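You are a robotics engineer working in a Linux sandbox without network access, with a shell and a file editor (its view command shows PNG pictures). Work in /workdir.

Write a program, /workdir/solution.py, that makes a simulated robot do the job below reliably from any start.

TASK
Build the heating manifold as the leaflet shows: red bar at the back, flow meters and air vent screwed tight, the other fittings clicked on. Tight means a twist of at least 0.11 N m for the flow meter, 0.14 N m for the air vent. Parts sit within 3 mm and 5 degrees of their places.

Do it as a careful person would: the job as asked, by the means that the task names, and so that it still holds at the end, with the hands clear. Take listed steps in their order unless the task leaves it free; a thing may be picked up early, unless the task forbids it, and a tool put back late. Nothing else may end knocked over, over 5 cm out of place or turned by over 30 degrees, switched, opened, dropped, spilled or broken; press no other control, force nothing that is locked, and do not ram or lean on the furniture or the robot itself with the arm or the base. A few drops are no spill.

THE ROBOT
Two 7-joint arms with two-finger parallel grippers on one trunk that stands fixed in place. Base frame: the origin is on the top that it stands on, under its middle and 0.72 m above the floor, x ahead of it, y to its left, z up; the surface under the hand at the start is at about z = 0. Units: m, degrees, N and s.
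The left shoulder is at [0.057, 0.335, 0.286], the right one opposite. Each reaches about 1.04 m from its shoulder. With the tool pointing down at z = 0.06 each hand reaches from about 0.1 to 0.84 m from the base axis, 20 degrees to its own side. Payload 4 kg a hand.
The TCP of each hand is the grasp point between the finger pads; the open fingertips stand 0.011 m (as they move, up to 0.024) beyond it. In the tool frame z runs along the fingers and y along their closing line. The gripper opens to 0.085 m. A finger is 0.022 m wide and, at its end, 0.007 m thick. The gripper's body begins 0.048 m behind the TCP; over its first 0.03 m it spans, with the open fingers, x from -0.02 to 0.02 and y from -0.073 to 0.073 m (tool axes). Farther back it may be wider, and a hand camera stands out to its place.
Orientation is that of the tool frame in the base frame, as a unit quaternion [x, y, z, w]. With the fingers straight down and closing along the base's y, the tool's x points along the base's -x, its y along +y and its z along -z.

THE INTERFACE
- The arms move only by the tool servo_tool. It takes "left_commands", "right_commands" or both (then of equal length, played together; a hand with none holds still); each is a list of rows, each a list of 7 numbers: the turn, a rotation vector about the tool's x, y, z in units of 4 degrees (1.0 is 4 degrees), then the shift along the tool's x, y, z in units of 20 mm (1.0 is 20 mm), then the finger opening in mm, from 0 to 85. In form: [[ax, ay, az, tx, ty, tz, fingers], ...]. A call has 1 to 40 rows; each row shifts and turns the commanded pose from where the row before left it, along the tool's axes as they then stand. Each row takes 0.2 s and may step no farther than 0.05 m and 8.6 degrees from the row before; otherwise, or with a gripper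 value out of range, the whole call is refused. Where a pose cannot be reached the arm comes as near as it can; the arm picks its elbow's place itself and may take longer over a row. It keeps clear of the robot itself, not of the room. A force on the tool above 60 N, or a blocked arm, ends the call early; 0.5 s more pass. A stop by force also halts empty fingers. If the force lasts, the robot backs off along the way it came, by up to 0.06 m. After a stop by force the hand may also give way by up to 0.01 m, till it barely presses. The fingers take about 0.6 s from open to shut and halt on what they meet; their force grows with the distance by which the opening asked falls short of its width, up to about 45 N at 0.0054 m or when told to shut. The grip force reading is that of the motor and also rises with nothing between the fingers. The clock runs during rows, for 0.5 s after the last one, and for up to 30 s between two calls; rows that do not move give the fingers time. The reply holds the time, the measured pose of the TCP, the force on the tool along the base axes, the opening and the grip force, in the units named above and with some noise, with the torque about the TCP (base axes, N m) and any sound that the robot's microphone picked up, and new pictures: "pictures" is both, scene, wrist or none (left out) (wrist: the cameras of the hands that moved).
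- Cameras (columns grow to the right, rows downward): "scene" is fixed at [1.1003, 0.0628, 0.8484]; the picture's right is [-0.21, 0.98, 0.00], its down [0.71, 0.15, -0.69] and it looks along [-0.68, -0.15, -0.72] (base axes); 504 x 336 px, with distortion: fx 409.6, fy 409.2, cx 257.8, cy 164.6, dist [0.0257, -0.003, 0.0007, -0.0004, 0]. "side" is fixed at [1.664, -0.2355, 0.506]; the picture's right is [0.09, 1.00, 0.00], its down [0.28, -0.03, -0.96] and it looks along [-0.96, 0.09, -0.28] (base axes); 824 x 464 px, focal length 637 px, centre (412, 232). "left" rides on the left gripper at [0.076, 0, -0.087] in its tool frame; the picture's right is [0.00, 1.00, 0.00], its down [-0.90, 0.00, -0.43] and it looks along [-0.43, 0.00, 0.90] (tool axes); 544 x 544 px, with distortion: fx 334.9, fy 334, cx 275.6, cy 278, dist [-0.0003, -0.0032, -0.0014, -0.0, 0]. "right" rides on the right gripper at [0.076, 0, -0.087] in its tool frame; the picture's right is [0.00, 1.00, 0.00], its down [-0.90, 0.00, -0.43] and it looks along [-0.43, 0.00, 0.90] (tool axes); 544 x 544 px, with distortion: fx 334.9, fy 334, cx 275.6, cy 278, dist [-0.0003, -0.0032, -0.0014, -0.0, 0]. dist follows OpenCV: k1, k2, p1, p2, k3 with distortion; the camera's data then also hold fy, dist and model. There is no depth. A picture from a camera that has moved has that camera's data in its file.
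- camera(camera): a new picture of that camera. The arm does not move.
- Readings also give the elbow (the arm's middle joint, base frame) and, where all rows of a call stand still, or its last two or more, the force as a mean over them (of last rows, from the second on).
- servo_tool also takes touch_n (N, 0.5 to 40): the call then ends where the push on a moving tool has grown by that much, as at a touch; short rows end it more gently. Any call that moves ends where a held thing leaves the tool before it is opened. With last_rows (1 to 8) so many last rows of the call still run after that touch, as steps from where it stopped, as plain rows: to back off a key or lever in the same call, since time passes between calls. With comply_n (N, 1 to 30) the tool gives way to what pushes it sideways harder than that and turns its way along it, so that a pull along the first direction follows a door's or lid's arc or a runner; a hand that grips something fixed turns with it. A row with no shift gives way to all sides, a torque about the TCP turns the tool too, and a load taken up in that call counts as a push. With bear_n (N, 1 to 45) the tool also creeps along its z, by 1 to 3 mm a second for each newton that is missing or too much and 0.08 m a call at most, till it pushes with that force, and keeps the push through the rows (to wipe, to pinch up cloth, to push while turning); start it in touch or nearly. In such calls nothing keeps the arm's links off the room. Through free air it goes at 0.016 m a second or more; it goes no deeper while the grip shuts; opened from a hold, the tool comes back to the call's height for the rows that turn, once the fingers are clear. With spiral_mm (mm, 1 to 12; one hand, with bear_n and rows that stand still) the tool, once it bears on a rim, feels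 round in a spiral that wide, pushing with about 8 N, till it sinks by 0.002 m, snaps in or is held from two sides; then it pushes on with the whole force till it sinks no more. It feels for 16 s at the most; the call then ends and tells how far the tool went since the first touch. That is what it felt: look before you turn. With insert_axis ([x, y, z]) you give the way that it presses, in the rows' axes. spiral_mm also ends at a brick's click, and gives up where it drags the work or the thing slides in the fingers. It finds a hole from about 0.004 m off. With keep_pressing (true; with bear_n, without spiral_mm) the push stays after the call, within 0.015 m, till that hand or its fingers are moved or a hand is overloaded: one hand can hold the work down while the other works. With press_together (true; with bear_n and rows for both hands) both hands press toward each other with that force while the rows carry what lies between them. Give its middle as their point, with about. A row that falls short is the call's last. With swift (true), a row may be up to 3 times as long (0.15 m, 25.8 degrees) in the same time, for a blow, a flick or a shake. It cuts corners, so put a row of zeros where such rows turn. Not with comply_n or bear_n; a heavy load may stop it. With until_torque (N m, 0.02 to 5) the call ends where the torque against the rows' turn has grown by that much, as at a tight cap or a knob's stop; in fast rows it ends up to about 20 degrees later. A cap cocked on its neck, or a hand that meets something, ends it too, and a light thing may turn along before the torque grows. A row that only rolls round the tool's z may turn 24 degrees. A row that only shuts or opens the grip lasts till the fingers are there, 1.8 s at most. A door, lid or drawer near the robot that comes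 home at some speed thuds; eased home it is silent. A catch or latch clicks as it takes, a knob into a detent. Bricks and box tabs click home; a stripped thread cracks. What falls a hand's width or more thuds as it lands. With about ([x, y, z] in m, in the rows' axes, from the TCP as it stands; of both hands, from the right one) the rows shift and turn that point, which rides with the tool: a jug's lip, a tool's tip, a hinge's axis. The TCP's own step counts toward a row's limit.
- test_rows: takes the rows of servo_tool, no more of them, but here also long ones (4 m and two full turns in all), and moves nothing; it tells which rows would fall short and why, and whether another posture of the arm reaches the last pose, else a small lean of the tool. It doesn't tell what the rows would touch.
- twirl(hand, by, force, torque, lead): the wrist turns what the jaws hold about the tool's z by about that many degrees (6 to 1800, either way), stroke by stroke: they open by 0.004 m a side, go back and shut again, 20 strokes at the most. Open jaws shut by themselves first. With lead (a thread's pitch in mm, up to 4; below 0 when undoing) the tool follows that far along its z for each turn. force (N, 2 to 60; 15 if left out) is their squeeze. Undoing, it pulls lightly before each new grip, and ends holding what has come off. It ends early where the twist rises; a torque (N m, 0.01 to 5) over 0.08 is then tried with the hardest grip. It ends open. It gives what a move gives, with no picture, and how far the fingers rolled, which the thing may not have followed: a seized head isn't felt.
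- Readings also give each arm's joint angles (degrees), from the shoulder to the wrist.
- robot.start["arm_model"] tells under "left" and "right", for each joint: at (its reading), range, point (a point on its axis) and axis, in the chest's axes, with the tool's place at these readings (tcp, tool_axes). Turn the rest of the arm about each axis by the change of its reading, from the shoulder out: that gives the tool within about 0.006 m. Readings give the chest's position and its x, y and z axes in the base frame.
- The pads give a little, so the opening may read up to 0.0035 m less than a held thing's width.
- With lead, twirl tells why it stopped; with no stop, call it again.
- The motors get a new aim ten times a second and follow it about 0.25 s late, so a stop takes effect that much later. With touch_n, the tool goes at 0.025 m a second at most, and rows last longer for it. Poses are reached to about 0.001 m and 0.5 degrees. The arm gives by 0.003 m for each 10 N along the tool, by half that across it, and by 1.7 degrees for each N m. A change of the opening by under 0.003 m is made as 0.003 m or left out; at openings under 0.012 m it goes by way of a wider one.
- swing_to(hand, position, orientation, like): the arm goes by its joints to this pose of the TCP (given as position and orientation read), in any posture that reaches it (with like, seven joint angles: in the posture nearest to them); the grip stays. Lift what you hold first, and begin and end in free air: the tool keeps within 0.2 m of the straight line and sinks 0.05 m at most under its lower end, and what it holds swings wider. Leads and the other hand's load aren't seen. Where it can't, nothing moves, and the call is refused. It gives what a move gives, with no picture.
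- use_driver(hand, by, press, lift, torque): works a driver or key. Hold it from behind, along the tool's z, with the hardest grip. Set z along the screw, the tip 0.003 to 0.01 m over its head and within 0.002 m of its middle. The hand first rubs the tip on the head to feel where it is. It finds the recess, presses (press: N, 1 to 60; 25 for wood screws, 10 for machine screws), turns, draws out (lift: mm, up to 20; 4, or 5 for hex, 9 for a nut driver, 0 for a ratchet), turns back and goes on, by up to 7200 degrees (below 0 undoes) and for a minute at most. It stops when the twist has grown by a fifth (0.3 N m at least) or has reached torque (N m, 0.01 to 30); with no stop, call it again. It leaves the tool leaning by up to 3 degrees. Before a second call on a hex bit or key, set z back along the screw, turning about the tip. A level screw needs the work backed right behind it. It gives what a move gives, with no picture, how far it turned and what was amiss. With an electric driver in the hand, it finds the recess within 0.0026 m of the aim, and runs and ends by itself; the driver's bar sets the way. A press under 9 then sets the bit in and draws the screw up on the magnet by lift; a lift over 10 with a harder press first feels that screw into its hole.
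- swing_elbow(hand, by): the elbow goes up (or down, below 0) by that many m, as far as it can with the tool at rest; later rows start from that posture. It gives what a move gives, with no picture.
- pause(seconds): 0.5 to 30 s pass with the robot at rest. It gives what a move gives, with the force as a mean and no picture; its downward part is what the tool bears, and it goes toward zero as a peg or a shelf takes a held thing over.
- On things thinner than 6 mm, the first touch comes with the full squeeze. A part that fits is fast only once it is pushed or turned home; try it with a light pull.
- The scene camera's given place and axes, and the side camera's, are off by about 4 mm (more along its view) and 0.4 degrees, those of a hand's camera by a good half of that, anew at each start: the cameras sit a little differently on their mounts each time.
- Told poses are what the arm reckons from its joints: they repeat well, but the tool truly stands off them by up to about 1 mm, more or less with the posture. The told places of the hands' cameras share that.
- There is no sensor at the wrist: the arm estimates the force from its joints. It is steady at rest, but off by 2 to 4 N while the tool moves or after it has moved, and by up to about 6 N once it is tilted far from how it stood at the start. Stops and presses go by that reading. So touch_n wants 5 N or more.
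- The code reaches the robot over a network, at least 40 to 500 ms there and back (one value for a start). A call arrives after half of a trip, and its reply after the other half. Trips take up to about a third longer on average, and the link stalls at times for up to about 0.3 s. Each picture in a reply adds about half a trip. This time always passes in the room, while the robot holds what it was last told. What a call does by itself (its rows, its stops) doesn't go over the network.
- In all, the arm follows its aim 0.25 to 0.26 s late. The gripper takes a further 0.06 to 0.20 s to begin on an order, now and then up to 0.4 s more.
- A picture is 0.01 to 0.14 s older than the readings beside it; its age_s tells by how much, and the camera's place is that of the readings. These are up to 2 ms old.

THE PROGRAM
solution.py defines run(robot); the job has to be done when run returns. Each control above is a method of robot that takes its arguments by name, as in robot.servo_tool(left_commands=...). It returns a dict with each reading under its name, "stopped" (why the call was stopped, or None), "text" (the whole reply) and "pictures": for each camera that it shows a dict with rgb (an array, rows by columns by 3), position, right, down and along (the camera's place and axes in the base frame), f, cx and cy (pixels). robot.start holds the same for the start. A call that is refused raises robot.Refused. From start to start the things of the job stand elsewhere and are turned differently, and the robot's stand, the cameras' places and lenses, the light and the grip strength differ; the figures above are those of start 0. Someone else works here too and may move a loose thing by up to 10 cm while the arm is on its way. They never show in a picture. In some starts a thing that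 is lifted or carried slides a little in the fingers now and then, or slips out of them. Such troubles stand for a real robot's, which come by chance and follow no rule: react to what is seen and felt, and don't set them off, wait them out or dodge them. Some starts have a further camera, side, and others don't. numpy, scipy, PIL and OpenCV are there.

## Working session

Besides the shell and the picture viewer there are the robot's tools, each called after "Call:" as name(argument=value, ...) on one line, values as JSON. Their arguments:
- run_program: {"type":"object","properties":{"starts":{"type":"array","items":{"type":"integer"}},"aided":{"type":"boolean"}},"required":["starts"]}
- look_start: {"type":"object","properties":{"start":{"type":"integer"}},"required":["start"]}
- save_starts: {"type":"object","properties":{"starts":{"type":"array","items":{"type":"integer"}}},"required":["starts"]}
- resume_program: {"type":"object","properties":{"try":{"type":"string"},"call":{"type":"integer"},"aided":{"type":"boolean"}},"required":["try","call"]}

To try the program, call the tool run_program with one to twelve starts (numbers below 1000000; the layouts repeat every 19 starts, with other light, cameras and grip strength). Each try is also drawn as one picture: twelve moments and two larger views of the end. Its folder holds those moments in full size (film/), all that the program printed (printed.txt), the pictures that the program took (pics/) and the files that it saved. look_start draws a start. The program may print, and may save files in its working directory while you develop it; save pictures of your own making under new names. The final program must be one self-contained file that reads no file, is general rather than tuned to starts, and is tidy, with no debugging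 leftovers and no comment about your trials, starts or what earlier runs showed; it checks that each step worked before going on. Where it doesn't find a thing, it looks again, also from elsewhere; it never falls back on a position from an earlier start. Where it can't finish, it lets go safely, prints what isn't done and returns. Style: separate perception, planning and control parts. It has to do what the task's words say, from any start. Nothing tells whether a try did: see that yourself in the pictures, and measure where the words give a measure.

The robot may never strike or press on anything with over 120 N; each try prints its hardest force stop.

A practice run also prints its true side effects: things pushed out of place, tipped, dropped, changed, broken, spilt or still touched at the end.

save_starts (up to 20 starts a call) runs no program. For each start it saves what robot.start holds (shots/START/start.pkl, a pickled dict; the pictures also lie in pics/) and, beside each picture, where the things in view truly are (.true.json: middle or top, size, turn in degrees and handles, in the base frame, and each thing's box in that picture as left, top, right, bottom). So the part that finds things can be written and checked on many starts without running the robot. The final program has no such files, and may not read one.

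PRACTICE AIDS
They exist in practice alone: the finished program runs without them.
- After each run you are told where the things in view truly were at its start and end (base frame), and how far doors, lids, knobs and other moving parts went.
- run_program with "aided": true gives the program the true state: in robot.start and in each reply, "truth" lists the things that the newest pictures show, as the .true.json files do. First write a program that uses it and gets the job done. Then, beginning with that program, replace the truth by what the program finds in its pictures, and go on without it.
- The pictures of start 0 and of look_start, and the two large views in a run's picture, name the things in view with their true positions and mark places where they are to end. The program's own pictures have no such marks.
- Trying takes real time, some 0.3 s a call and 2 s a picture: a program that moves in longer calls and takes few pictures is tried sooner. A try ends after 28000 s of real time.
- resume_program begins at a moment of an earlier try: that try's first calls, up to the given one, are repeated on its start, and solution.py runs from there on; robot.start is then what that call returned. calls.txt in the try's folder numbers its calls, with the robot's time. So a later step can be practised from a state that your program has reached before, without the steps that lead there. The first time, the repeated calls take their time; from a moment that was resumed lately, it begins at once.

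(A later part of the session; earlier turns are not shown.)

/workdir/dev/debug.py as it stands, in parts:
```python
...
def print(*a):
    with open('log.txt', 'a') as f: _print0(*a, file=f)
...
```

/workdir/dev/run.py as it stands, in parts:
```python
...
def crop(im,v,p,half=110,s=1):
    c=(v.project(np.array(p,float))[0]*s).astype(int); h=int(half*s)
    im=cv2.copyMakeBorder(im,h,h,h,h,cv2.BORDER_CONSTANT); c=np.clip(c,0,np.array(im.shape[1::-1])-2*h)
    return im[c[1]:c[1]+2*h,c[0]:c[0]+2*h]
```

Call:
run_program(starts=[135,136,138,140,143,145,146,149,150,151,152,153])

```text
start 135: the program ran to its end; ended at 2112 s after 626 calls; force stops 0; side effects: none; picture: runs/038_start135/film.png
truly, at the start (base frame, m): flow bar middle [0.518, 0.009, 0.056], turned 135.0 degrees; return bar middle [0.569, 0.06, 0.056], turned 135.0 degrees; bar clamp middle [0.679, -0.17, 0.031], turned 135.0 degrees; bar clamp middle [0.713, -0.204, 0.031], turned 135.0 degrees; bar clamp middle [0.747, -0.238, 0.031], turned 135.0 degrees; bar clamp middle [0.781, -0.272, 0.031], turned 135.0 degrees; flow meter middle [0.223, 0.067, 0.052], turned 135.0 degrees; valve actuator middle [0.564, -0.277, 0.044], turned 135.0 degrees; flow meter middle [0.179, 0.111, 0.052], turned 135.0 degrees; valve actuator middle [0.617, -0.33, 0.044], turned 135.0 degrees; flow meter middle [0.135, 0.155, 0.052], turned 135.0 degrees; valve actuator middle [0.617, -0.224, 0.044], turned 135.0 degrees; flow meter middle [0.271, 0.115, 0.052], turned 135.0 degrees; valve actuator middle [0.67, -0.277, 0.044], turned 135.0 degrees; dial thermometer middle [0.336, 0.187, 0.033], turned 135.0 degrees; red valve handle middle [0.746, -0.124, 0.028], turned 135.0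 degrees
truly, at the end (base frame, m): flow bar middle [0.399, -0.111, 0.066], turned 135.0 degrees; return bar middle [0.458, -0.051, 0.066], turned 135.0 degrees; bar clamp middle [0.357, 0.051, 0.076], turned -45.0 degrees; bar clamp middle [0.297, -0.009, 0.076], turned 135.0 degrees; bar clamp middle [0.514, -0.106, 0.076], turned 135.0 degrees; bar clamp middle [0.454, -0.166, 0.076], turned 135.0 degrees; flow meter middle [0.394, -0.106, 0.113], turned 136.0 degrees; valve actuator middle [0.382, 0.025, 0.106], turned -41.0 degrees; flow meter middle [0.358, -0.07, 0.113], turned 136.0 degrees; valve actuator middle [0.418, -0.01, 0.106], turned 135.0 degrees; flow meter middle [0.323, -0.035, 0.113], turned 132.0 degrees; valve actuator middle [0.453, -0.046, 0.106], turned 135.0 degrees; flow meter middle [0.429, -0.141, 0.113], turned 137.0 degrees; valve actuator middle [0.489, -0.081, 0.106], turned 134.0 degrees; dial thermometer middle [0.542, -0.134, 0.094], turned 135.0 degrees; red valve handle middle [0.511, -0.223, 0.1], turned 135.0 degrees
Trouble: the right arm was stopped: stopped in row 6 (right hand): the held thing left the tool; the commanded pose is now the measured one.
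Trouble: the right arm was stopped: stopped in row 5 (right hand): the held thing left the tool; the commanded pose is now the measured one.
Trouble: the right arm was stopped: stopped in row 8 (right hand): the held thing left the tool; the commanded pose is now the measured one.
Trouble: the fingers met something beside the blue valve handle.

start 136: the program ran to its end; ended at 1473 s after 508 calls; force stops 0; side effects: none; picture: runs/038_start136/film.png
truly, at the start (base frame, m): flow bar middle [0.518, 0.009, 0.056], turned 135.0 degrees; return bar middle [0.569, 0.06, 0.056], turned 135.0 degrees; bar clamp middle [0.679, -0.17, 0.031], turned 135.0 degrees; bar clamp middle [0.713, -0.204, 0.031], turned 135.0 degrees; bar clamp middle [0.747, -0.238, 0.031], turned 135.0 degrees; bar clamp middle [0.781, -0.272, 0.031], turned 135.0 degrees; flow meter middle [0.223, 0.067, 0.052], turned 135.0 degrees; valve actuator middle [0.564, -0.277, 0.044], turned 135.0 degrees; flow meter middle [0.179, 0.111, 0.052], turned 135.0 degrees; valve actuator middle [0.617, -0.33, 0.044], turned 135.0 degrees; flow meter middle [0.135, 0.155, 0.052], turned 135.0 degrees; valve actuator middle [0.617, -0.224, 0.044], turned 135.0 degrees; flow meter middle [0.271, 0.115, 0.052], turned 135.0 degrees; valve actuator middle [0.67, -0.277, 0.044], turned 135.0 degrees; dial thermometer middle [0.336, 0.187, 0.033], turned 135.0 degrees; red valve handle middle [0.746, -0.124, 0.028], turned 135.0 degrees
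truly, at the end (base frame, m): flow bar middle [0.399, -0.11, 0.066], turned 135.0 degrees; return bar middle [0.458, -0.051, 0.066], turned 135.0 degrees; bar clamp middle [0.357, 0.051, 0.076], turned -45.0 degrees; bar clamp middle [0.297, -0.009, 0.076], turned 135.0 degrees; bar clamp middle [0.514, -0.106, 0.076], turned -45.0 degrees; bar clamp middle [0.454, -0.166, 0.076], turned 135.0 degrees; flow meter middle [0.393, -0.105, 0.113], turned 138.0 degrees; valve actuator middle [0.382, 0.025, 0.106], turned 141.0 degrees; flow meter middle [0.358, -0.069, 0.113], turned 137.0 degrees; valve actuator middle [0.417, -0.01, 0.106], turned 136.0 degrees; flow meter middle [0.322, -0.034, 0.113], turned 138.0 degrees; valve actuator middle [0.453, -0.045, 0.106], turned 135.0 degrees; flow meter middle [0.429, -0.14, 0.113], turned 137.0 degrees; valve actuator middle [0.488, -0.08, 0.106], turned 136.0 degrees; dial thermometer middle [0.542, -0.133, 0.094], turned 136.0 degrees; red valve handle middle [0.511, -0.221, 0.1], turned 136.0 degrees

start 138: the program ran to its end; ended at 1810 s after 531 calls; force stops 0; side effects: none; picture: runs/038_start138/film.png
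truly, at the start (base frame, m): flow bar middle [0.518, 0.009, 0.056], turned 135.0 degrees; return bar middle [0.569, 0.06, 0.056], turned 135.0 degrees; bar clamp middle [0.679, -0.17, 0.031], turned 135.0 degrees; bar clamp middle [0.713, -0.204, 0.031], turned 135.0 degrees; bar clamp middle [0.747, -0.238, 0.031], turned 135.0 degrees; bar clamp middle [0.781, -0.272, 0.031], turned 135.0 degrees; flow meter middle [0.223, 0.067, 0.052], turned 135.0 degrees; valve actuator middle [0.564, -0.277, 0.044], turned 135.0 degrees; flow meter middle [0.179, 0.111, 0.052], turned 135.0 degrees; valve actuator middle [0.617, -0.33, 0.044], turned 135.0 degrees; flow meter middle [0.135, 0.155, 0.052], turned 135.0 degrees; valve actuator middle [0.617, -0.224, 0.044], turned 135.0 degrees; flow meter middle [0.271, 0.115, 0.052], turned 135.0 degrees; valve actuator middle [0.67, -0.277, 0.044], turned 135.0 degrees; dial thermometer middle [0.336, 0.187, 0.033], turned 135.0 degrees; red valve handle middle [0.746, -0.124, 0.028], turned 135.0 degrees
truly, at the end (base frame, m): flow bar middle [0.399, -0.111, 0.066], turned 135.0 degrees; return bar middle [0.459, -0.051, 0.066], turned 135.0 degrees; bar clamp middle [0.357, 0.051, 0.076], turned -45.0 degrees; bar clamp middle [0.297, -0.009, 0.076], turned 135.0 degrees; bar clamp middle [0.514, -0.106, 0.076], turned -45.0 degrees; bar clamp middle [0.454, -0.166, 0.076], turned -45.0 degrees; flow meter middle [0.394, -0.106, 0.113], turned 137.0 degrees; valve actuator middle [0.383, 0.024, 0.106], turned 135.0 degrees; flow meter middle [0.359, -0.07, 0.113], turned 137.0 degrees; valve actuator middle [0.418, -0.011, 0.106], turned 135.0 degrees; flow meter middle [0.323, -0.035, 0.113], turned 137.0 degrees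; valve actuator middle [0.454, -0.046, 0.106], turned 135.0 degrees; flow meter middle [0.43, -0.141, 0.113], turned 137.0 degrees; valve actuator middle [0.489, -0.081, 0.106], turned 135.0 degrees; dial thermometer middle [0.542, -0.134, 0.094], turned 135.0 degrees; red valve handle middle [0.512, -0.222, 0.1], turned 134.0 degrees
Trouble: the right arm was stopped: stopped in row 5 (right hand): the held thing left the tool; the commanded pose is now the measured one.
Trouble: the blue valve handle is not where it was.

start 140: the program ran to its end; ended at 1502 s after 494 calls; force stops 0; side effects: none; picture: runs/038_start140/film.png
truly, at the start (base frame, m): flow bar middle [0.518, 0.009, 0.056], turned 135.0 degrees; return bar middle [0.569, 0.06, 0.056], turned 135.0 degrees; bar clamp middle [0.679, -0.17, 0.031], turned 135.0 degrees; bar clamp middle [0.713, -0.204, 0.031], turned 135.0 degrees; bar clamp middle [0.747, -0.238, 0.031], turned 135.0 degrees; bar clamp middle [0.781, -0.272, 0.031], turned 135.0 degrees; flow meter middle [0.223, 0.067, 0.052], turned 135.0 degrees; valve actuator middle [0.564, -0.277, 0.044], turned 135.0 degrees; flow meter middle [0.179, 0.111, 0.052], turned 135.0 degrees; valve actuator middle [0.617, -0.33, 0.044], turned 135.0 degrees; flow meter middle [0.135, 0.155, 0.052], turned 135.0 degrees; valve actuator middle [0.617, -0.224, 0.044], turned 135.0 degrees; flow meter middle [0.271, 0.115, 0.052], turned 135.0 degrees; valve actuator middle [0.67, -0.277, 0.044], turned 135.0 degrees; dial thermometer middle [0.336, 0.187, 0.033], turned 135.0 degrees; red valve handle middle [0.746, -0.124, 0.028], turned 135.0 degrees
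truly, at the end (base frame, m): flow bar middle [0.399, -0.111, 0.066], turned 135.0 degrees; return bar middle [0.459, -0.051, 0.066], turned 135.0 degrees; bar clamp middle [0.357, 0.05, 0.076], turned -44.0 degrees; bar clamp middle [0.297, -0.009, 0.076], turned 135.0 degrees; bar clamp middle [0.514, -0.107, 0.076], turned 135.0 degrees; bar clamp middle [0.454, -0.166, 0.076], turned -45.0 degrees; flow meter middle [0.394, -0.106, 0.113], turned 136.0 degrees; valve actuator middle [0.383, 0.024, 0.106], turned 135.0 degrees; flow meter middle [0.359, -0.071, 0.113], turned 136.0 degrees; valve actuator middle [0.418, -0.011, 0.106], turned 135.0 degrees; flow meter middle [0.323, -0.035, 0.113], turned 137.0 degrees; valve actuator middle [0.454, -0.046, 0.106], turned 135.0 degrees; flow meter middle [0.43, -0.141, 0.113], turned 146.0 degrees; valve actuator middle [0.489, -0.081, 0.106], turned 135.0 degrees; dial thermometer middle [0.543, -0.134, 0.094], turned 136.0 degrees; red valve handle middle [0.512, -0.223, 0.1], turned 134.0 degrees

start 143: the simulator could not run this start; take another

start 145: the program ran to its end; ended at 1813 s after 565 calls; force stops 0; side effects: none; picture: runs/038_start145/film.png
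truly, at the start (base frame, m): flow bar middle [0.518, 0.009, 0.056], turned 135.0 degrees; return bar middle [0.569, 0.06, 0.056], turned 135.0 degrees; bar clamp middle [0.679, -0.17, 0.031], turned 135.0 degrees; bar clamp middle [0.713, -0.204, 0.031], turned 135.0 degrees; bar clamp middle [0.747, -0.238, 0.031], turned 135.0 degrees; bar clamp middle [0.781, -0.272, 0.031], turned 135.0 degrees; flow meter middle [0.223, 0.067, 0.052], turned 135.0 degrees; valve actuator middle [0.564, -0.277, 0.044], turned 135.0 degrees; flow meter middle [0.179, 0.111, 0.052], turned 135.0 degrees; valve actuator middle [0.617, -0.33, 0.044], turned 135.0 degrees; flow meter middle [0.135, 0.155, 0.052], turned 135.0 degrees; valve actuator middle [0.617, -0.224, 0.044], turned 135.0 degrees; flow meter middle [0.271, 0.115, 0.052], turned 135.0 degrees; valve actuator middle [0.67, -0.277, 0.044], turned 135.0 degrees; dial thermometer middle [0.336, 0.187, 0.033], turned 135.0 degrees; red valve handle middle [0.746, -0.124, 0.028], turned 135.0 degrees
truly, at the end (base frame, m): flow bar middle [0.399, -0.111, 0.066], turned 135.0 degrees; return bar middle [0.459, -0.051, 0.066], turned 135.0 degrees; bar clamp middle [0.357, 0.051, 0.076], turned 135.0 degrees; bar clamp middle [0.297, -0.009, 0.076], turned 135.0 degrees; bar clamp middle [0.514, -0.106, 0.076], turned -45.0 degrees; bar clamp middle [0.454, -0.166, 0.076], turned 135.0 degrees; flow meter middle [0.394, -0.105, 0.113], turned 137.0 degrees; valve actuator middle [0.383, 0.024, 0.106], turned 135.0 degrees; flow meter middle [0.359, -0.07, 0.113], turned 137.0 degrees; valve actuator middle [0.418, -0.011, 0.106], turned -47.0 degrees; flow meter middle [0.323, -0.035, 0.113], turned 137.0 degrees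; valve actuator middle [0.454, -0.046, 0.108], turned 132.0 degrees; flow meter middle [0.43, -0.141, 0.113], turned 137.0 degrees; valve actuator middle [0.489, -0.081, 0.106], turned 133.0 degrees; dial thermometer middle [0.543, -0.134, 0.094], turned 135.0 degrees; red valve handle middle [0.512, -0.222, 0.1], turned 135.0 degrees
Trouble: the valve actuator met something above its place.
Trouble: the valve actuator met something above its place.

start 146: the program ran to its end; ended at 1499 s after 504 calls; force stops 0; side effects: none; picture: runs/038_start146/film.png
truly, at the start (base frame, m): flow bar middle [0.518, 0.009, 0.056], turned 135.0 degrees; return bar middle [0.569, 0.06, 0.056], turned 135.0 degrees; bar clamp middle [0.679, -0.17, 0.031], turned 135.0 degrees; bar clamp middle [0.713, -0.204, 0.031], turned 135.0 degrees; bar clamp middle [0.747, -0.238, 0.031], turned 135.0 degrees; bar clamp middle [0.781, -0.272, 0.031], turned 135.0 degrees; flow meter middle [0.223, 0.067, 0.052], turned 135.0 degrees; valve actuator middle [0.564, -0.277, 0.044], turned 135.0 degrees; flow meter middle [0.179, 0.111, 0.052], turned 135.0 degrees; valve actuator middle [0.617, -0.33, 0.044], turned 135.0 degrees; flow meter middle [0.135, 0.155, 0.052], turned 135.0 degrees; valve actuator middle [0.617, -0.224, 0.044], turned 135.0 degrees; flow meter middle [0.271, 0.115, 0.052], turned 135.0 degrees; valve actuator middle [0.67, -0.277, 0.044], turned 135.0 degrees; dial thermometer middle [0.336, 0.187, 0.033], turned 135.0 degrees; red valve handle middle [0.746, -0.124, 0.028], turned 135.0 degrees
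truly, at the end (base frame, m): flow bar middle [0.4, -0.111, 0.066], turned 135.0 degrees; return bar middle [0.459, -0.051, 0.066], turned 135.0 degrees; bar clamp middle [0.357, 0.05, 0.076], turned -45.0 degrees; bar clamp middle [0.297, -0.009, 0.076], turned 135.0 degrees; bar clamp middle [0.514, -0.106, 0.076], turned 135.0 degrees; bar clamp middle [0.454, -0.166, 0.076], turned 135.0 degrees; flow meter middle [0.394, -0.106, 0.113], turned 137.0 degrees; valve actuator middle [0.383, 0.025, 0.106], turned 141.0 degrees; flow meter middle [0.359, -0.07, 0.113], turned 136.0 degrees; valve actuator middle [0.454, -0.046, 0.106], turned 135.0 degrees; flow meter middle [0.323, -0.035, 0.113], turned 136.0 degrees; valve actuator middle [0.418, -0.011, 0.106], turned 126.0 degrees; flow meter middle [0.43, -0.141, 0.113], turned 138.0 degrees; valve actuator middle [0.489, -0.081, 0.106], turned 135.0 degrees; dial thermometer middle [0.542, -0.134, 0.095], turned 136.0 degrees; red valve handle middle [0.512, -0.222, 0.1], turned 135.0 degrees
Trouble: the valve actuator is not where it was.

start 149: the program ran to its end; ended at 1662 s after 527 calls; force stops 0; side effects: none; picture: runs/038_start149/film.png
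truly, at the start (base frame, m): flow bar middle [0.523, 0.09, 0.056], turned 90.0 degrees; return bar middle [0.595, 0.09, 0.056], turned 90.0 degrees; bar clamp middle [0.51, -0.15, 0.031], turned 90.0 degrees; bar clamp middle [0.51, -0.198, 0.031], turned 90.0 degrees; bar clamp middle [0.51, -0.246, 0.031], turned 90.0 degrees; bar clamp middle [0.51, -0.294, 0.031], turned 90.0 degrees; flow meter middle [0.355, 0.34, 0.052], turned 90.0 degrees; valve actuator middle [0.353, -0.145, 0.044], turned 90.0 degrees; flow meter middle [0.355, 0.402, 0.052], turned 90.0 degrees; valve actuator middle [0.353, -0.22, 0.044], turned 90.0 degrees; flow meter middle [0.355, 0.464, 0.052], turned 90.0 degrees; valve actuator middle [0.428, -0.145, 0.044], turned 90.0 degrees; flow meter middle [0.423, 0.34, 0.052], turned 90.0 degrees; valve actuator middle [0.428, -0.22, 0.044], turned 90.0 degrees; dial thermometer middle [0.52, 0.345, 0.033], turned 90.0 degrees; red valve handle middle [0.59, -0.165, 0.028], turned 90.0 degrees
truly, at the end (base frame, m): flow bar middle [0.354, 0.091, 0.066], turned 90.0 degrees; return bar middle [0.438, 0.09, 0.066], turned 90.0 degrees; bar clamp middle [0.438, 0.234, 0.076], turned -90.0 degrees; bar clamp middle [0.354, 0.234, 0.076], turned -91.0 degrees; bar clamp middle [0.438, 0.012, 0.076], turned -91.0 degrees; bar clamp middle [0.354, 0.012, 0.076], turned -90.0 degrees; flow meter middle [0.354, 0.098, 0.113], turned 93.0 degrees; valve actuator middle [0.438, 0.197, 0.106], turned 89.0 degrees; flow meter middle [0.354, 0.148, 0.113], turned 91.0 degrees; valve actuator middle [0.438, 0.147, 0.106], turned 90.0 degrees; flow meter middle [0.354, 0.198, 0.113], turned 90.0 degrees; valve actuator middle [0.438, 0.097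, 0.106], turned 90.0 degrees; flow meter middle [0.354, 0.048, 0.113], turned 93.0 degrees; valve actuator middle [0.438, 0.047, 0.106], turned 90.0 degrees; dial thermometer middle [0.439, -0.028, 0.095], turned 91.0 degrees; red valve handle middle [0.354, -0.068, 0.1], turned 90.0 degrees

start 150: the program ran to its end; ended at 1539 s after 497 calls; force stops 0; side effects: none; picture: runs/038_start150/film.png
truly, at the start (base frame, m): flow bar middle [0.518, 0.009, 0.056], turned 135.0 degrees; return bar middle [0.569, 0.06, 0.056], turned 135.0 degrees; bar clamp middle [0.679, -0.17, 0.031], turned 135.0 degrees; bar clamp middle [0.713, -0.204, 0.031], turned 135.0 degrees; bar clamp middle [0.747, -0.238, 0.031], turned 135.0 degrees; bar clamp middle [0.781, -0.272, 0.031], turned 135.0 degrees; flow meter middle [0.223, 0.067, 0.052], turned 135.0 degrees; valve actuator middle [0.564, -0.277, 0.044], turned 135.0 degrees; flow meter middle [0.179, 0.111, 0.052], turned 135.0 degrees; valve actuator middle [0.617, -0.33, 0.044], turned 135.0 degrees; flow meter middle [0.135, 0.155, 0.052], turned 135.0 degrees; valve actuator middle [0.617, -0.224, 0.044], turned 135.0 degrees; flow meter middle [0.271, 0.115, 0.052], turned 135.0 degrees; valve actuator middle [0.67, -0.277, 0.044], turned 135.0 degrees; dial thermometer middle [0.336, 0.187, 0.033], turned 135.0 degrees; red valve handle middle [0.746, -0.124, 0.028], turned 135.0 degrees
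truly, at the end (base frame, m): flow bar middle [0.399, -0.11, 0.066], turned 135.0 degrees; return bar middle [0.459, -0.051, 0.066], turned 135.0 degrees; bar clamp middle [0.357, 0.051, 0.076], turned 135.0 degrees; bar clamp middle [0.297, -0.009, 0.076], turned 136.0 degrees; bar clamp middle [0.514, -0.106, 0.076], turned -45.0 degrees; bar clamp middle [0.454, -0.166, 0.076], turned 136.0 degrees; flow meter middle [0.394, -0.105, 0.113], turned 138.0 degrees; valve actuator middle [0.382, 0.024, 0.106], turned 135.0 degrees; flow meter middle [0.358, -0.07, 0.113], turned 137.0 degrees; valve actuator middle [0.418, -0.011, 0.106], turned 135.0 degrees; flow meter middle [0.323, -0.035, 0.113], turned 137.0 degrees; valve actuator middle [0.454, -0.046, 0.106], turned 135.0 degrees; flow meter middle [0.429, -0.14, 0.113], turned 137.0 degrees; valve actuator middle [0.489, -0.081, 0.106], turned 136.0 degrees; dial thermometer middle [0.542, -0.134, 0.094], turned 134.0 degrees; red valve handle middle [0.512, -0.222, 0.1], turned 135.0 degrees

start 151: the program ran to its end; ended at 2045 s after 650 calls; force stops 0; side effects: none; picture: runs/038_start151/film.png
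truly, at the start (base frame, m): flow bar middle [0.573, 0.14, 0.056], turned 90.0 degrees; return bar middle [0.645, 0.14, 0.056], turned 90.0 degrees; bar clamp middle [0.56, -0.1, 0.031], turned 90.0 degrees; bar clamp middle [0.56, -0.148, 0.031], turned 90.0 degrees; bar clamp middle [0.56, -0.196, 0.031], turned 90.0 degrees; bar clamp middle [0.56, -0.244, 0.031], turned 90.0 degrees; flow meter middle [0.405, 0.39, 0.052], turned 90.0 degrees; valve actuator middle [0.403, -0.095, 0.044], turned 90.0 degrees; flow meter middle [0.405, 0.452, 0.052], turned 90.0 degrees; valve actuator middle [0.403, -0.17, 0.044], turned 90.0 degrees; flow meter middle [0.405, 0.514, 0.052], turned 90.0 degrees; valve actuator middle [0.478, -0.095, 0.044], turned 90.0 degrees; flow meter middle [0.473, 0.39, 0.052], turned 90.0 degrees; valve actuator middle [0.478, -0.17, 0.044], turned 90.0 degrees; dial thermometer middle [0.57, 0.395, 0.033], turned 90.0 degrees; red valve handle middle [0.64, -0.115, 0.028], turned 90.0 degrees
truly, at the end (base frame, m): flow bar middle [0.404, 0.141, 0.066], turned 90.0 degrees; return bar middle [0.488, 0.141, 0.066], turned 90.0 degrees; bar clamp middle [0.488, 0.284, 0.076], turned 90.0 degrees; bar clamp middle [0.404, 0.284, 0.076], turned 90.0 degrees; bar clamp middle [0.488, 0.062, 0.076], turned -90.0 degrees; bar clamp middle [0.404, 0.062, 0.076], turned -90.0 degrees; flow meter middle [0.404, 0.149, 0.113], turned 93.0 degrees; valve actuator middle [0.488, 0.248, 0.106], turned 90.0 degrees; flow meter middle [0.404, 0.199, 0.113], turned 92.0 degrees; valve actuator middle [0.488, 0.198, 0.106], turned 91.0 degrees; flow meter middle [0.404, 0.249, 0.113], turned 93.0 degrees; valve actuator middle [0.488, 0.148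, 0.106], turned 90.0 degrees; flow meter middle [0.404, 0.099, 0.113], turned 93.0 degrees; valve actuator middle [0.488, 0.098, 0.106], turned 90.0 degrees; dial thermometer middle [0.489, 0.023, 0.094], turned 89.0 degrees; red valve handle middle [0.405, -0.017, 0.1], turned -90.0 degrees
Trouble: the right arm was stopped: stopped in row 13 (right hand): the held thing left the tool; the commanded pose is now the measured one.
Trouble: the right arm was stopped: stopped in row 4 (right hand): the held thing left the tool; the commanded pose is now the measured one.
Trouble: the fingers missed the red valve handle.

start 152: the program ran to its end; ended at 1630 s after 495 calls; force stops 0; side effects: none; picture: runs/038_start152/film.png
truly, at the start (base frame, m): flow bar middle [0.447, 0.01, 0.056], turned 135.0 degrees; return bar middle [0.498, 0.06, 0.056], turned 135.0 degrees; bar clamp middle [0.608, -0.17, 0.031], turned 135.0 degrees; bar clamp middle [0.642, -0.204, 0.031], turned 135.0 degrees; bar clamp middle [0.676, -0.238, 0.031], turned 135.0 degrees; bar clamp middle [0.71, -0.272, 0.031], turned 135.0 degrees; flow meter middle [0.152, 0.067, 0.052], turned 135.0 degrees; valve actuator middle [0.494, -0.277, 0.044], turned 135.0 degrees; flow meter middle [0.108, 0.111, 0.052], turned 135.0 degrees; valve actuator middle [0.547, -0.33, 0.044], turned 135.0 degrees; flow meter middle [0.064, 0.155, 0.052], turned 135.0 degrees; valve actuator middle [0.547, -0.224, 0.044], turned 135.0 degrees; flow meter middle [0.2, 0.115, 0.052], turned 135.0 degrees; valve actuator middle [0.6, -0.277, 0.044], turned 135.0 degrees; dial thermometer middle [0.265, 0.187, 0.033], turned 135.0 degrees; red valve handle middle [0.675, -0.124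, 0.028], turned 135.0 degrees
truly, at the end (base frame, m): flow bar middle [0.328, -0.111, 0.066], turned 135.0 degrees; return bar middle [0.387, -0.05, 0.066], turned 135.0 degrees; bar clamp middle [0.286, 0.051, 0.076], turned -45.0 degrees; bar clamp middle [0.226, -0.009, 0.076], turned 136.0 degrees; bar clamp middle [0.443, -0.106, 0.076], turned 135.0 degrees; bar clamp middle [0.383, -0.165, 0.076], turned -45.0 degrees; flow meter middle [0.323, -0.105, 0.113], turned 137.0 degrees; valve actuator middle [0.311, 0.026, 0.106], turned 135.0 degrees; flow meter middle [0.288, -0.07, 0.113], turned 137.0 degrees; valve actuator middle [0.346, -0.01, 0.106], turned 136.0 degrees; flow meter middle [0.252, -0.035, 0.113], turned 137.0 degrees; valve actuator middle [0.382, -0.045, 0.106], turned 136.0 degrees; flow meter middle [0.359, -0.141, 0.113], turned 137.0 degrees; valve actuator middle [0.417, -0.08, 0.106], turned 135.0 degrees; dial thermometer middle [0.47, -0.133, 0.094], turned 135.0 degrees; red valve handle middle [0.441, -0.223, 0.1], turned 135.0 degrees

start 153: the program ran to its end; ended at 1771 s after 555 calls; force stops 0; side effects: none; picture: runs/038_start153/film.png
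truly, at the start (base frame, m): flow bar middle [0.483, -0.026, 0.056], turned 135.0 degrees; return bar middle [0.534, 0.025, 0.056], turned 135.0 degrees; bar clamp middle [0.643, -0.205, 0.031], turned 135.0 degrees; bar clamp middle [0.677, -0.239, 0.031], turned 135.0 degrees; bar clamp middle [0.711, -0.273, 0.031], turned 135.0 degrees; bar clamp middle [0.745, -0.307, 0.031], turned 135.0 degrees; flow meter middle [0.187, 0.032, 0.052], turned 135.0 degrees; valve actuator middle [0.529, -0.313, 0.044], turned 135.0 degrees; flow meter middle [0.144, 0.076, 0.052], turned 135.0 degrees; valve actuator middle [0.582, -0.366, 0.044], turned 135.0 degrees; flow meter middle [0.1, 0.119, 0.052], turned 135.0 degrees; valve actuator middle [0.582, -0.26, 0.044], turned 135.0 degrees; flow meter middle [0.235, 0.08, 0.052], turned 135.0 degrees; valve actuator middle [0.635, -0.313, 0.044], turned 135.0 degrees; dial thermometer middle [0.301, 0.152, 0.033], turned 135.0 degrees; red valve handle middle [0.711, -0.159, 0.028], turned 135.0 degrees
truly, at the end (base frame, m): flow bar middle [0.364, -0.146, 0.066], turned 135.0 degrees; return bar middle [0.424, -0.087, 0.066], turned 135.0 degrees; bar clamp middle [0.321, 0.015, 0.076], turned 135.0 degrees; bar clamp middle [0.262, -0.044, 0.076], turned 135.0 degrees; bar clamp middle [0.478, -0.142, 0.076], turned 135.0 degrees; bar clamp middle [0.419, -0.201, 0.076], turned -45.0 degrees; flow meter middle [0.358, -0.14, 0.113], turned 136.0 degrees; valve actuator middle [0.347, -0.011, 0.106], turned 135.0 degrees; flow meter middle [0.323, -0.105, 0.113], turned 136.0 degrees; valve actuator middle [0.383, -0.046, 0.106], turned 135.0 degrees; flow meter middle [0.287, -0.07, 0.113], turned 136.0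 degrees; valve actuator middle [0.418, -0.082, 0.106], turned 135.0 degrees; flow meter middle [0.394, -0.175, 0.113], turned 137.0 degrees; valve actuator middle [0.454, -0.117, 0.106], turned 109.0 degrees; dial thermometer middle [0.507, -0.17, 0.094], turned 135.0 degrees; red valve handle middle [0.476, -0.257, 0.1], turned 136.0 degrees
Trouble: the valve actuator met something above its place.
Trouble: the right arm fell short of its aim.
```

```bash
cd /workdir; md5sum solution.py; python - <<'E'
import glob,os
from PIL import Image, ImageDraw
fs=sorted(glob.glob('runs/038_start145/pics/*.png'),key=lambda f:int(os.path.basename(f).split('_')[0]))
fs=fs[-60:-25]
print([os.path.basename(f)[:-4] for f in fs])
W,S=7,250
im=Image.new('RGB',(W*S,5*S))
for i,f in enumerate(fs):
    p=Image.open(f).crop((92,110,452,470)).resize((S,S)); ImageDraw.Draw(p).text((3,3),os.path.basename(f),fill='yellow'); im.paste(p,((i%W)*S,(i//W)*S))
im.save('/tmp/s145.png')
ds=sorted(d for d in glob.glob('runs/038_*') if os.path.exists(d+'/film.png'))
im=Image.new('RGB',(4*380,3*380))
for i,d in enumerate(ds):
    f=sorted(glob.glob(d+'/pics/*.png'),key=lambda f:int(os.path.basename(f).split('_')[0]))[-1]
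    p=Image.open(f).resize((380,380)); ImageDraw.Draw(p).text((3,3),d[9:]+' '+os.path.basename(f),fill='yellow'); im.paste(p,((i%4)*380,(i//4)*380))
im.save('/tmp/last.png')
E
ls runs/038_start145/film
```

```text
2125715427df5ed9533fb3a437e59504  solution.py
['377_right', '379_right', '381_right', '384_right', '387_right', '398_right', '401_right', '403_right', '405_right', '408_right', '413_right', '418_right', '422_right', '428_right', '430_right', '432_right', '438_right', '440_right', '442_right', '446_right', '449_right', '455_right', '457_right', '459_right', '462_right', '464_right', '468_right', '471_right', '474_right', '486_right', '489_right', '491_right', '493_right', '496_right', '499_right']
00_0s.png
01_40s.png
02_96s.png
03_142s.png
04_248s.png
05_344s.png
06_534s.png
07_863s.png
08_1127s.png
09_1316s.png
10_1626s.png
11_1813s.png
```

View /tmp/s145.png

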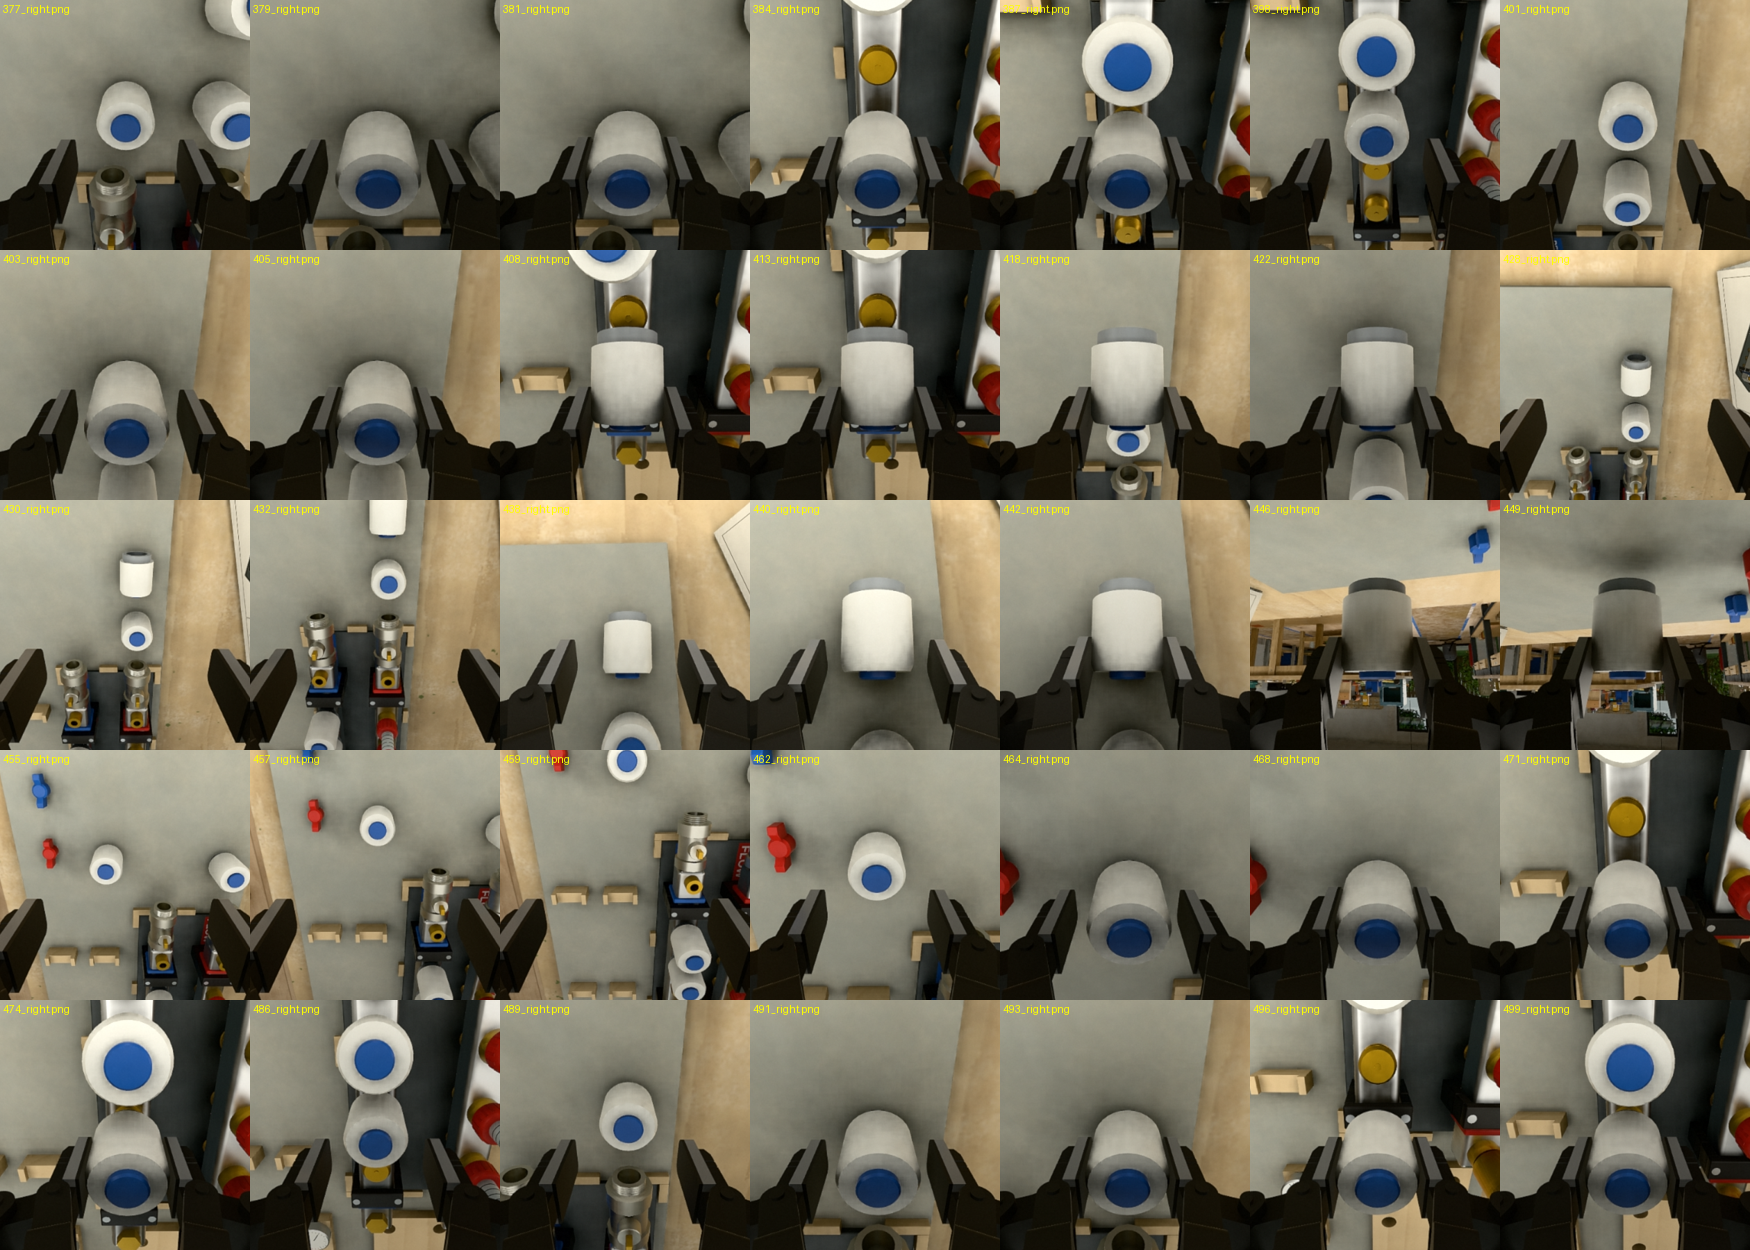

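View /tmp/last.png

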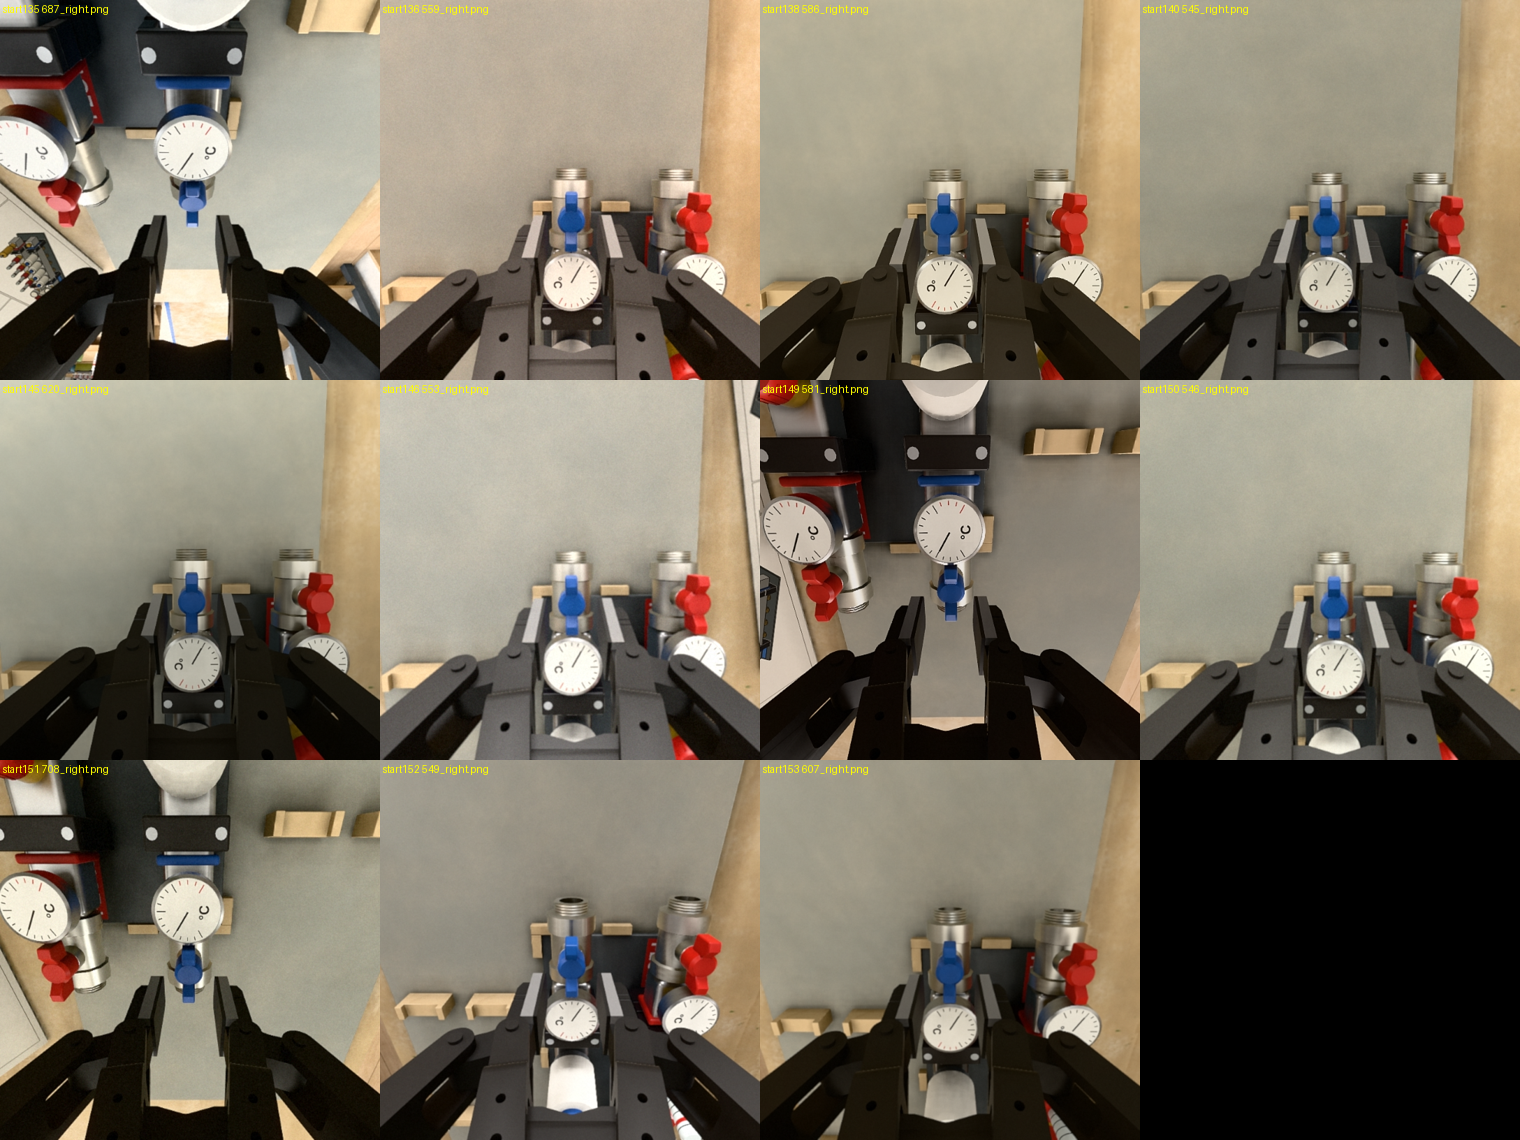

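```bash
cd /workdir && md5sum solution.py && wc -l solution.py && python3 -m py_compile solution.py && echo compiled && grep -nE "open\(|np\.load|pickle|imread|imwrite|truth|\.save\(" solution.py; ls; ls -d */ | head -30
```

```text
2125715427df5ed9533fb3a437e59504  solution.py
1768 solution.py
compiled
__pycache__
ba.py
ba4.pkl
build.sh
cad.pkl
cad0.pkl
cadg.pkl
dev
geo.py
last.sh
pics
runs
sheet.py
shots
solution.py
src
src_019
src_020
src_022
src_027
src_028
src_029
src_030
src_032
src_033
src_034
src_037
start0
t1.py
t2.py
t3.py
t4.py
tab.py
v
__pycache__/
dev/
pics/
runs/
shots/
src/
src_019/
src_020/
src_022/
src_027/
src_028/
src_029/
src_030/
src_032/
src_033/
src_034/
src_037/
start0/
v/
```

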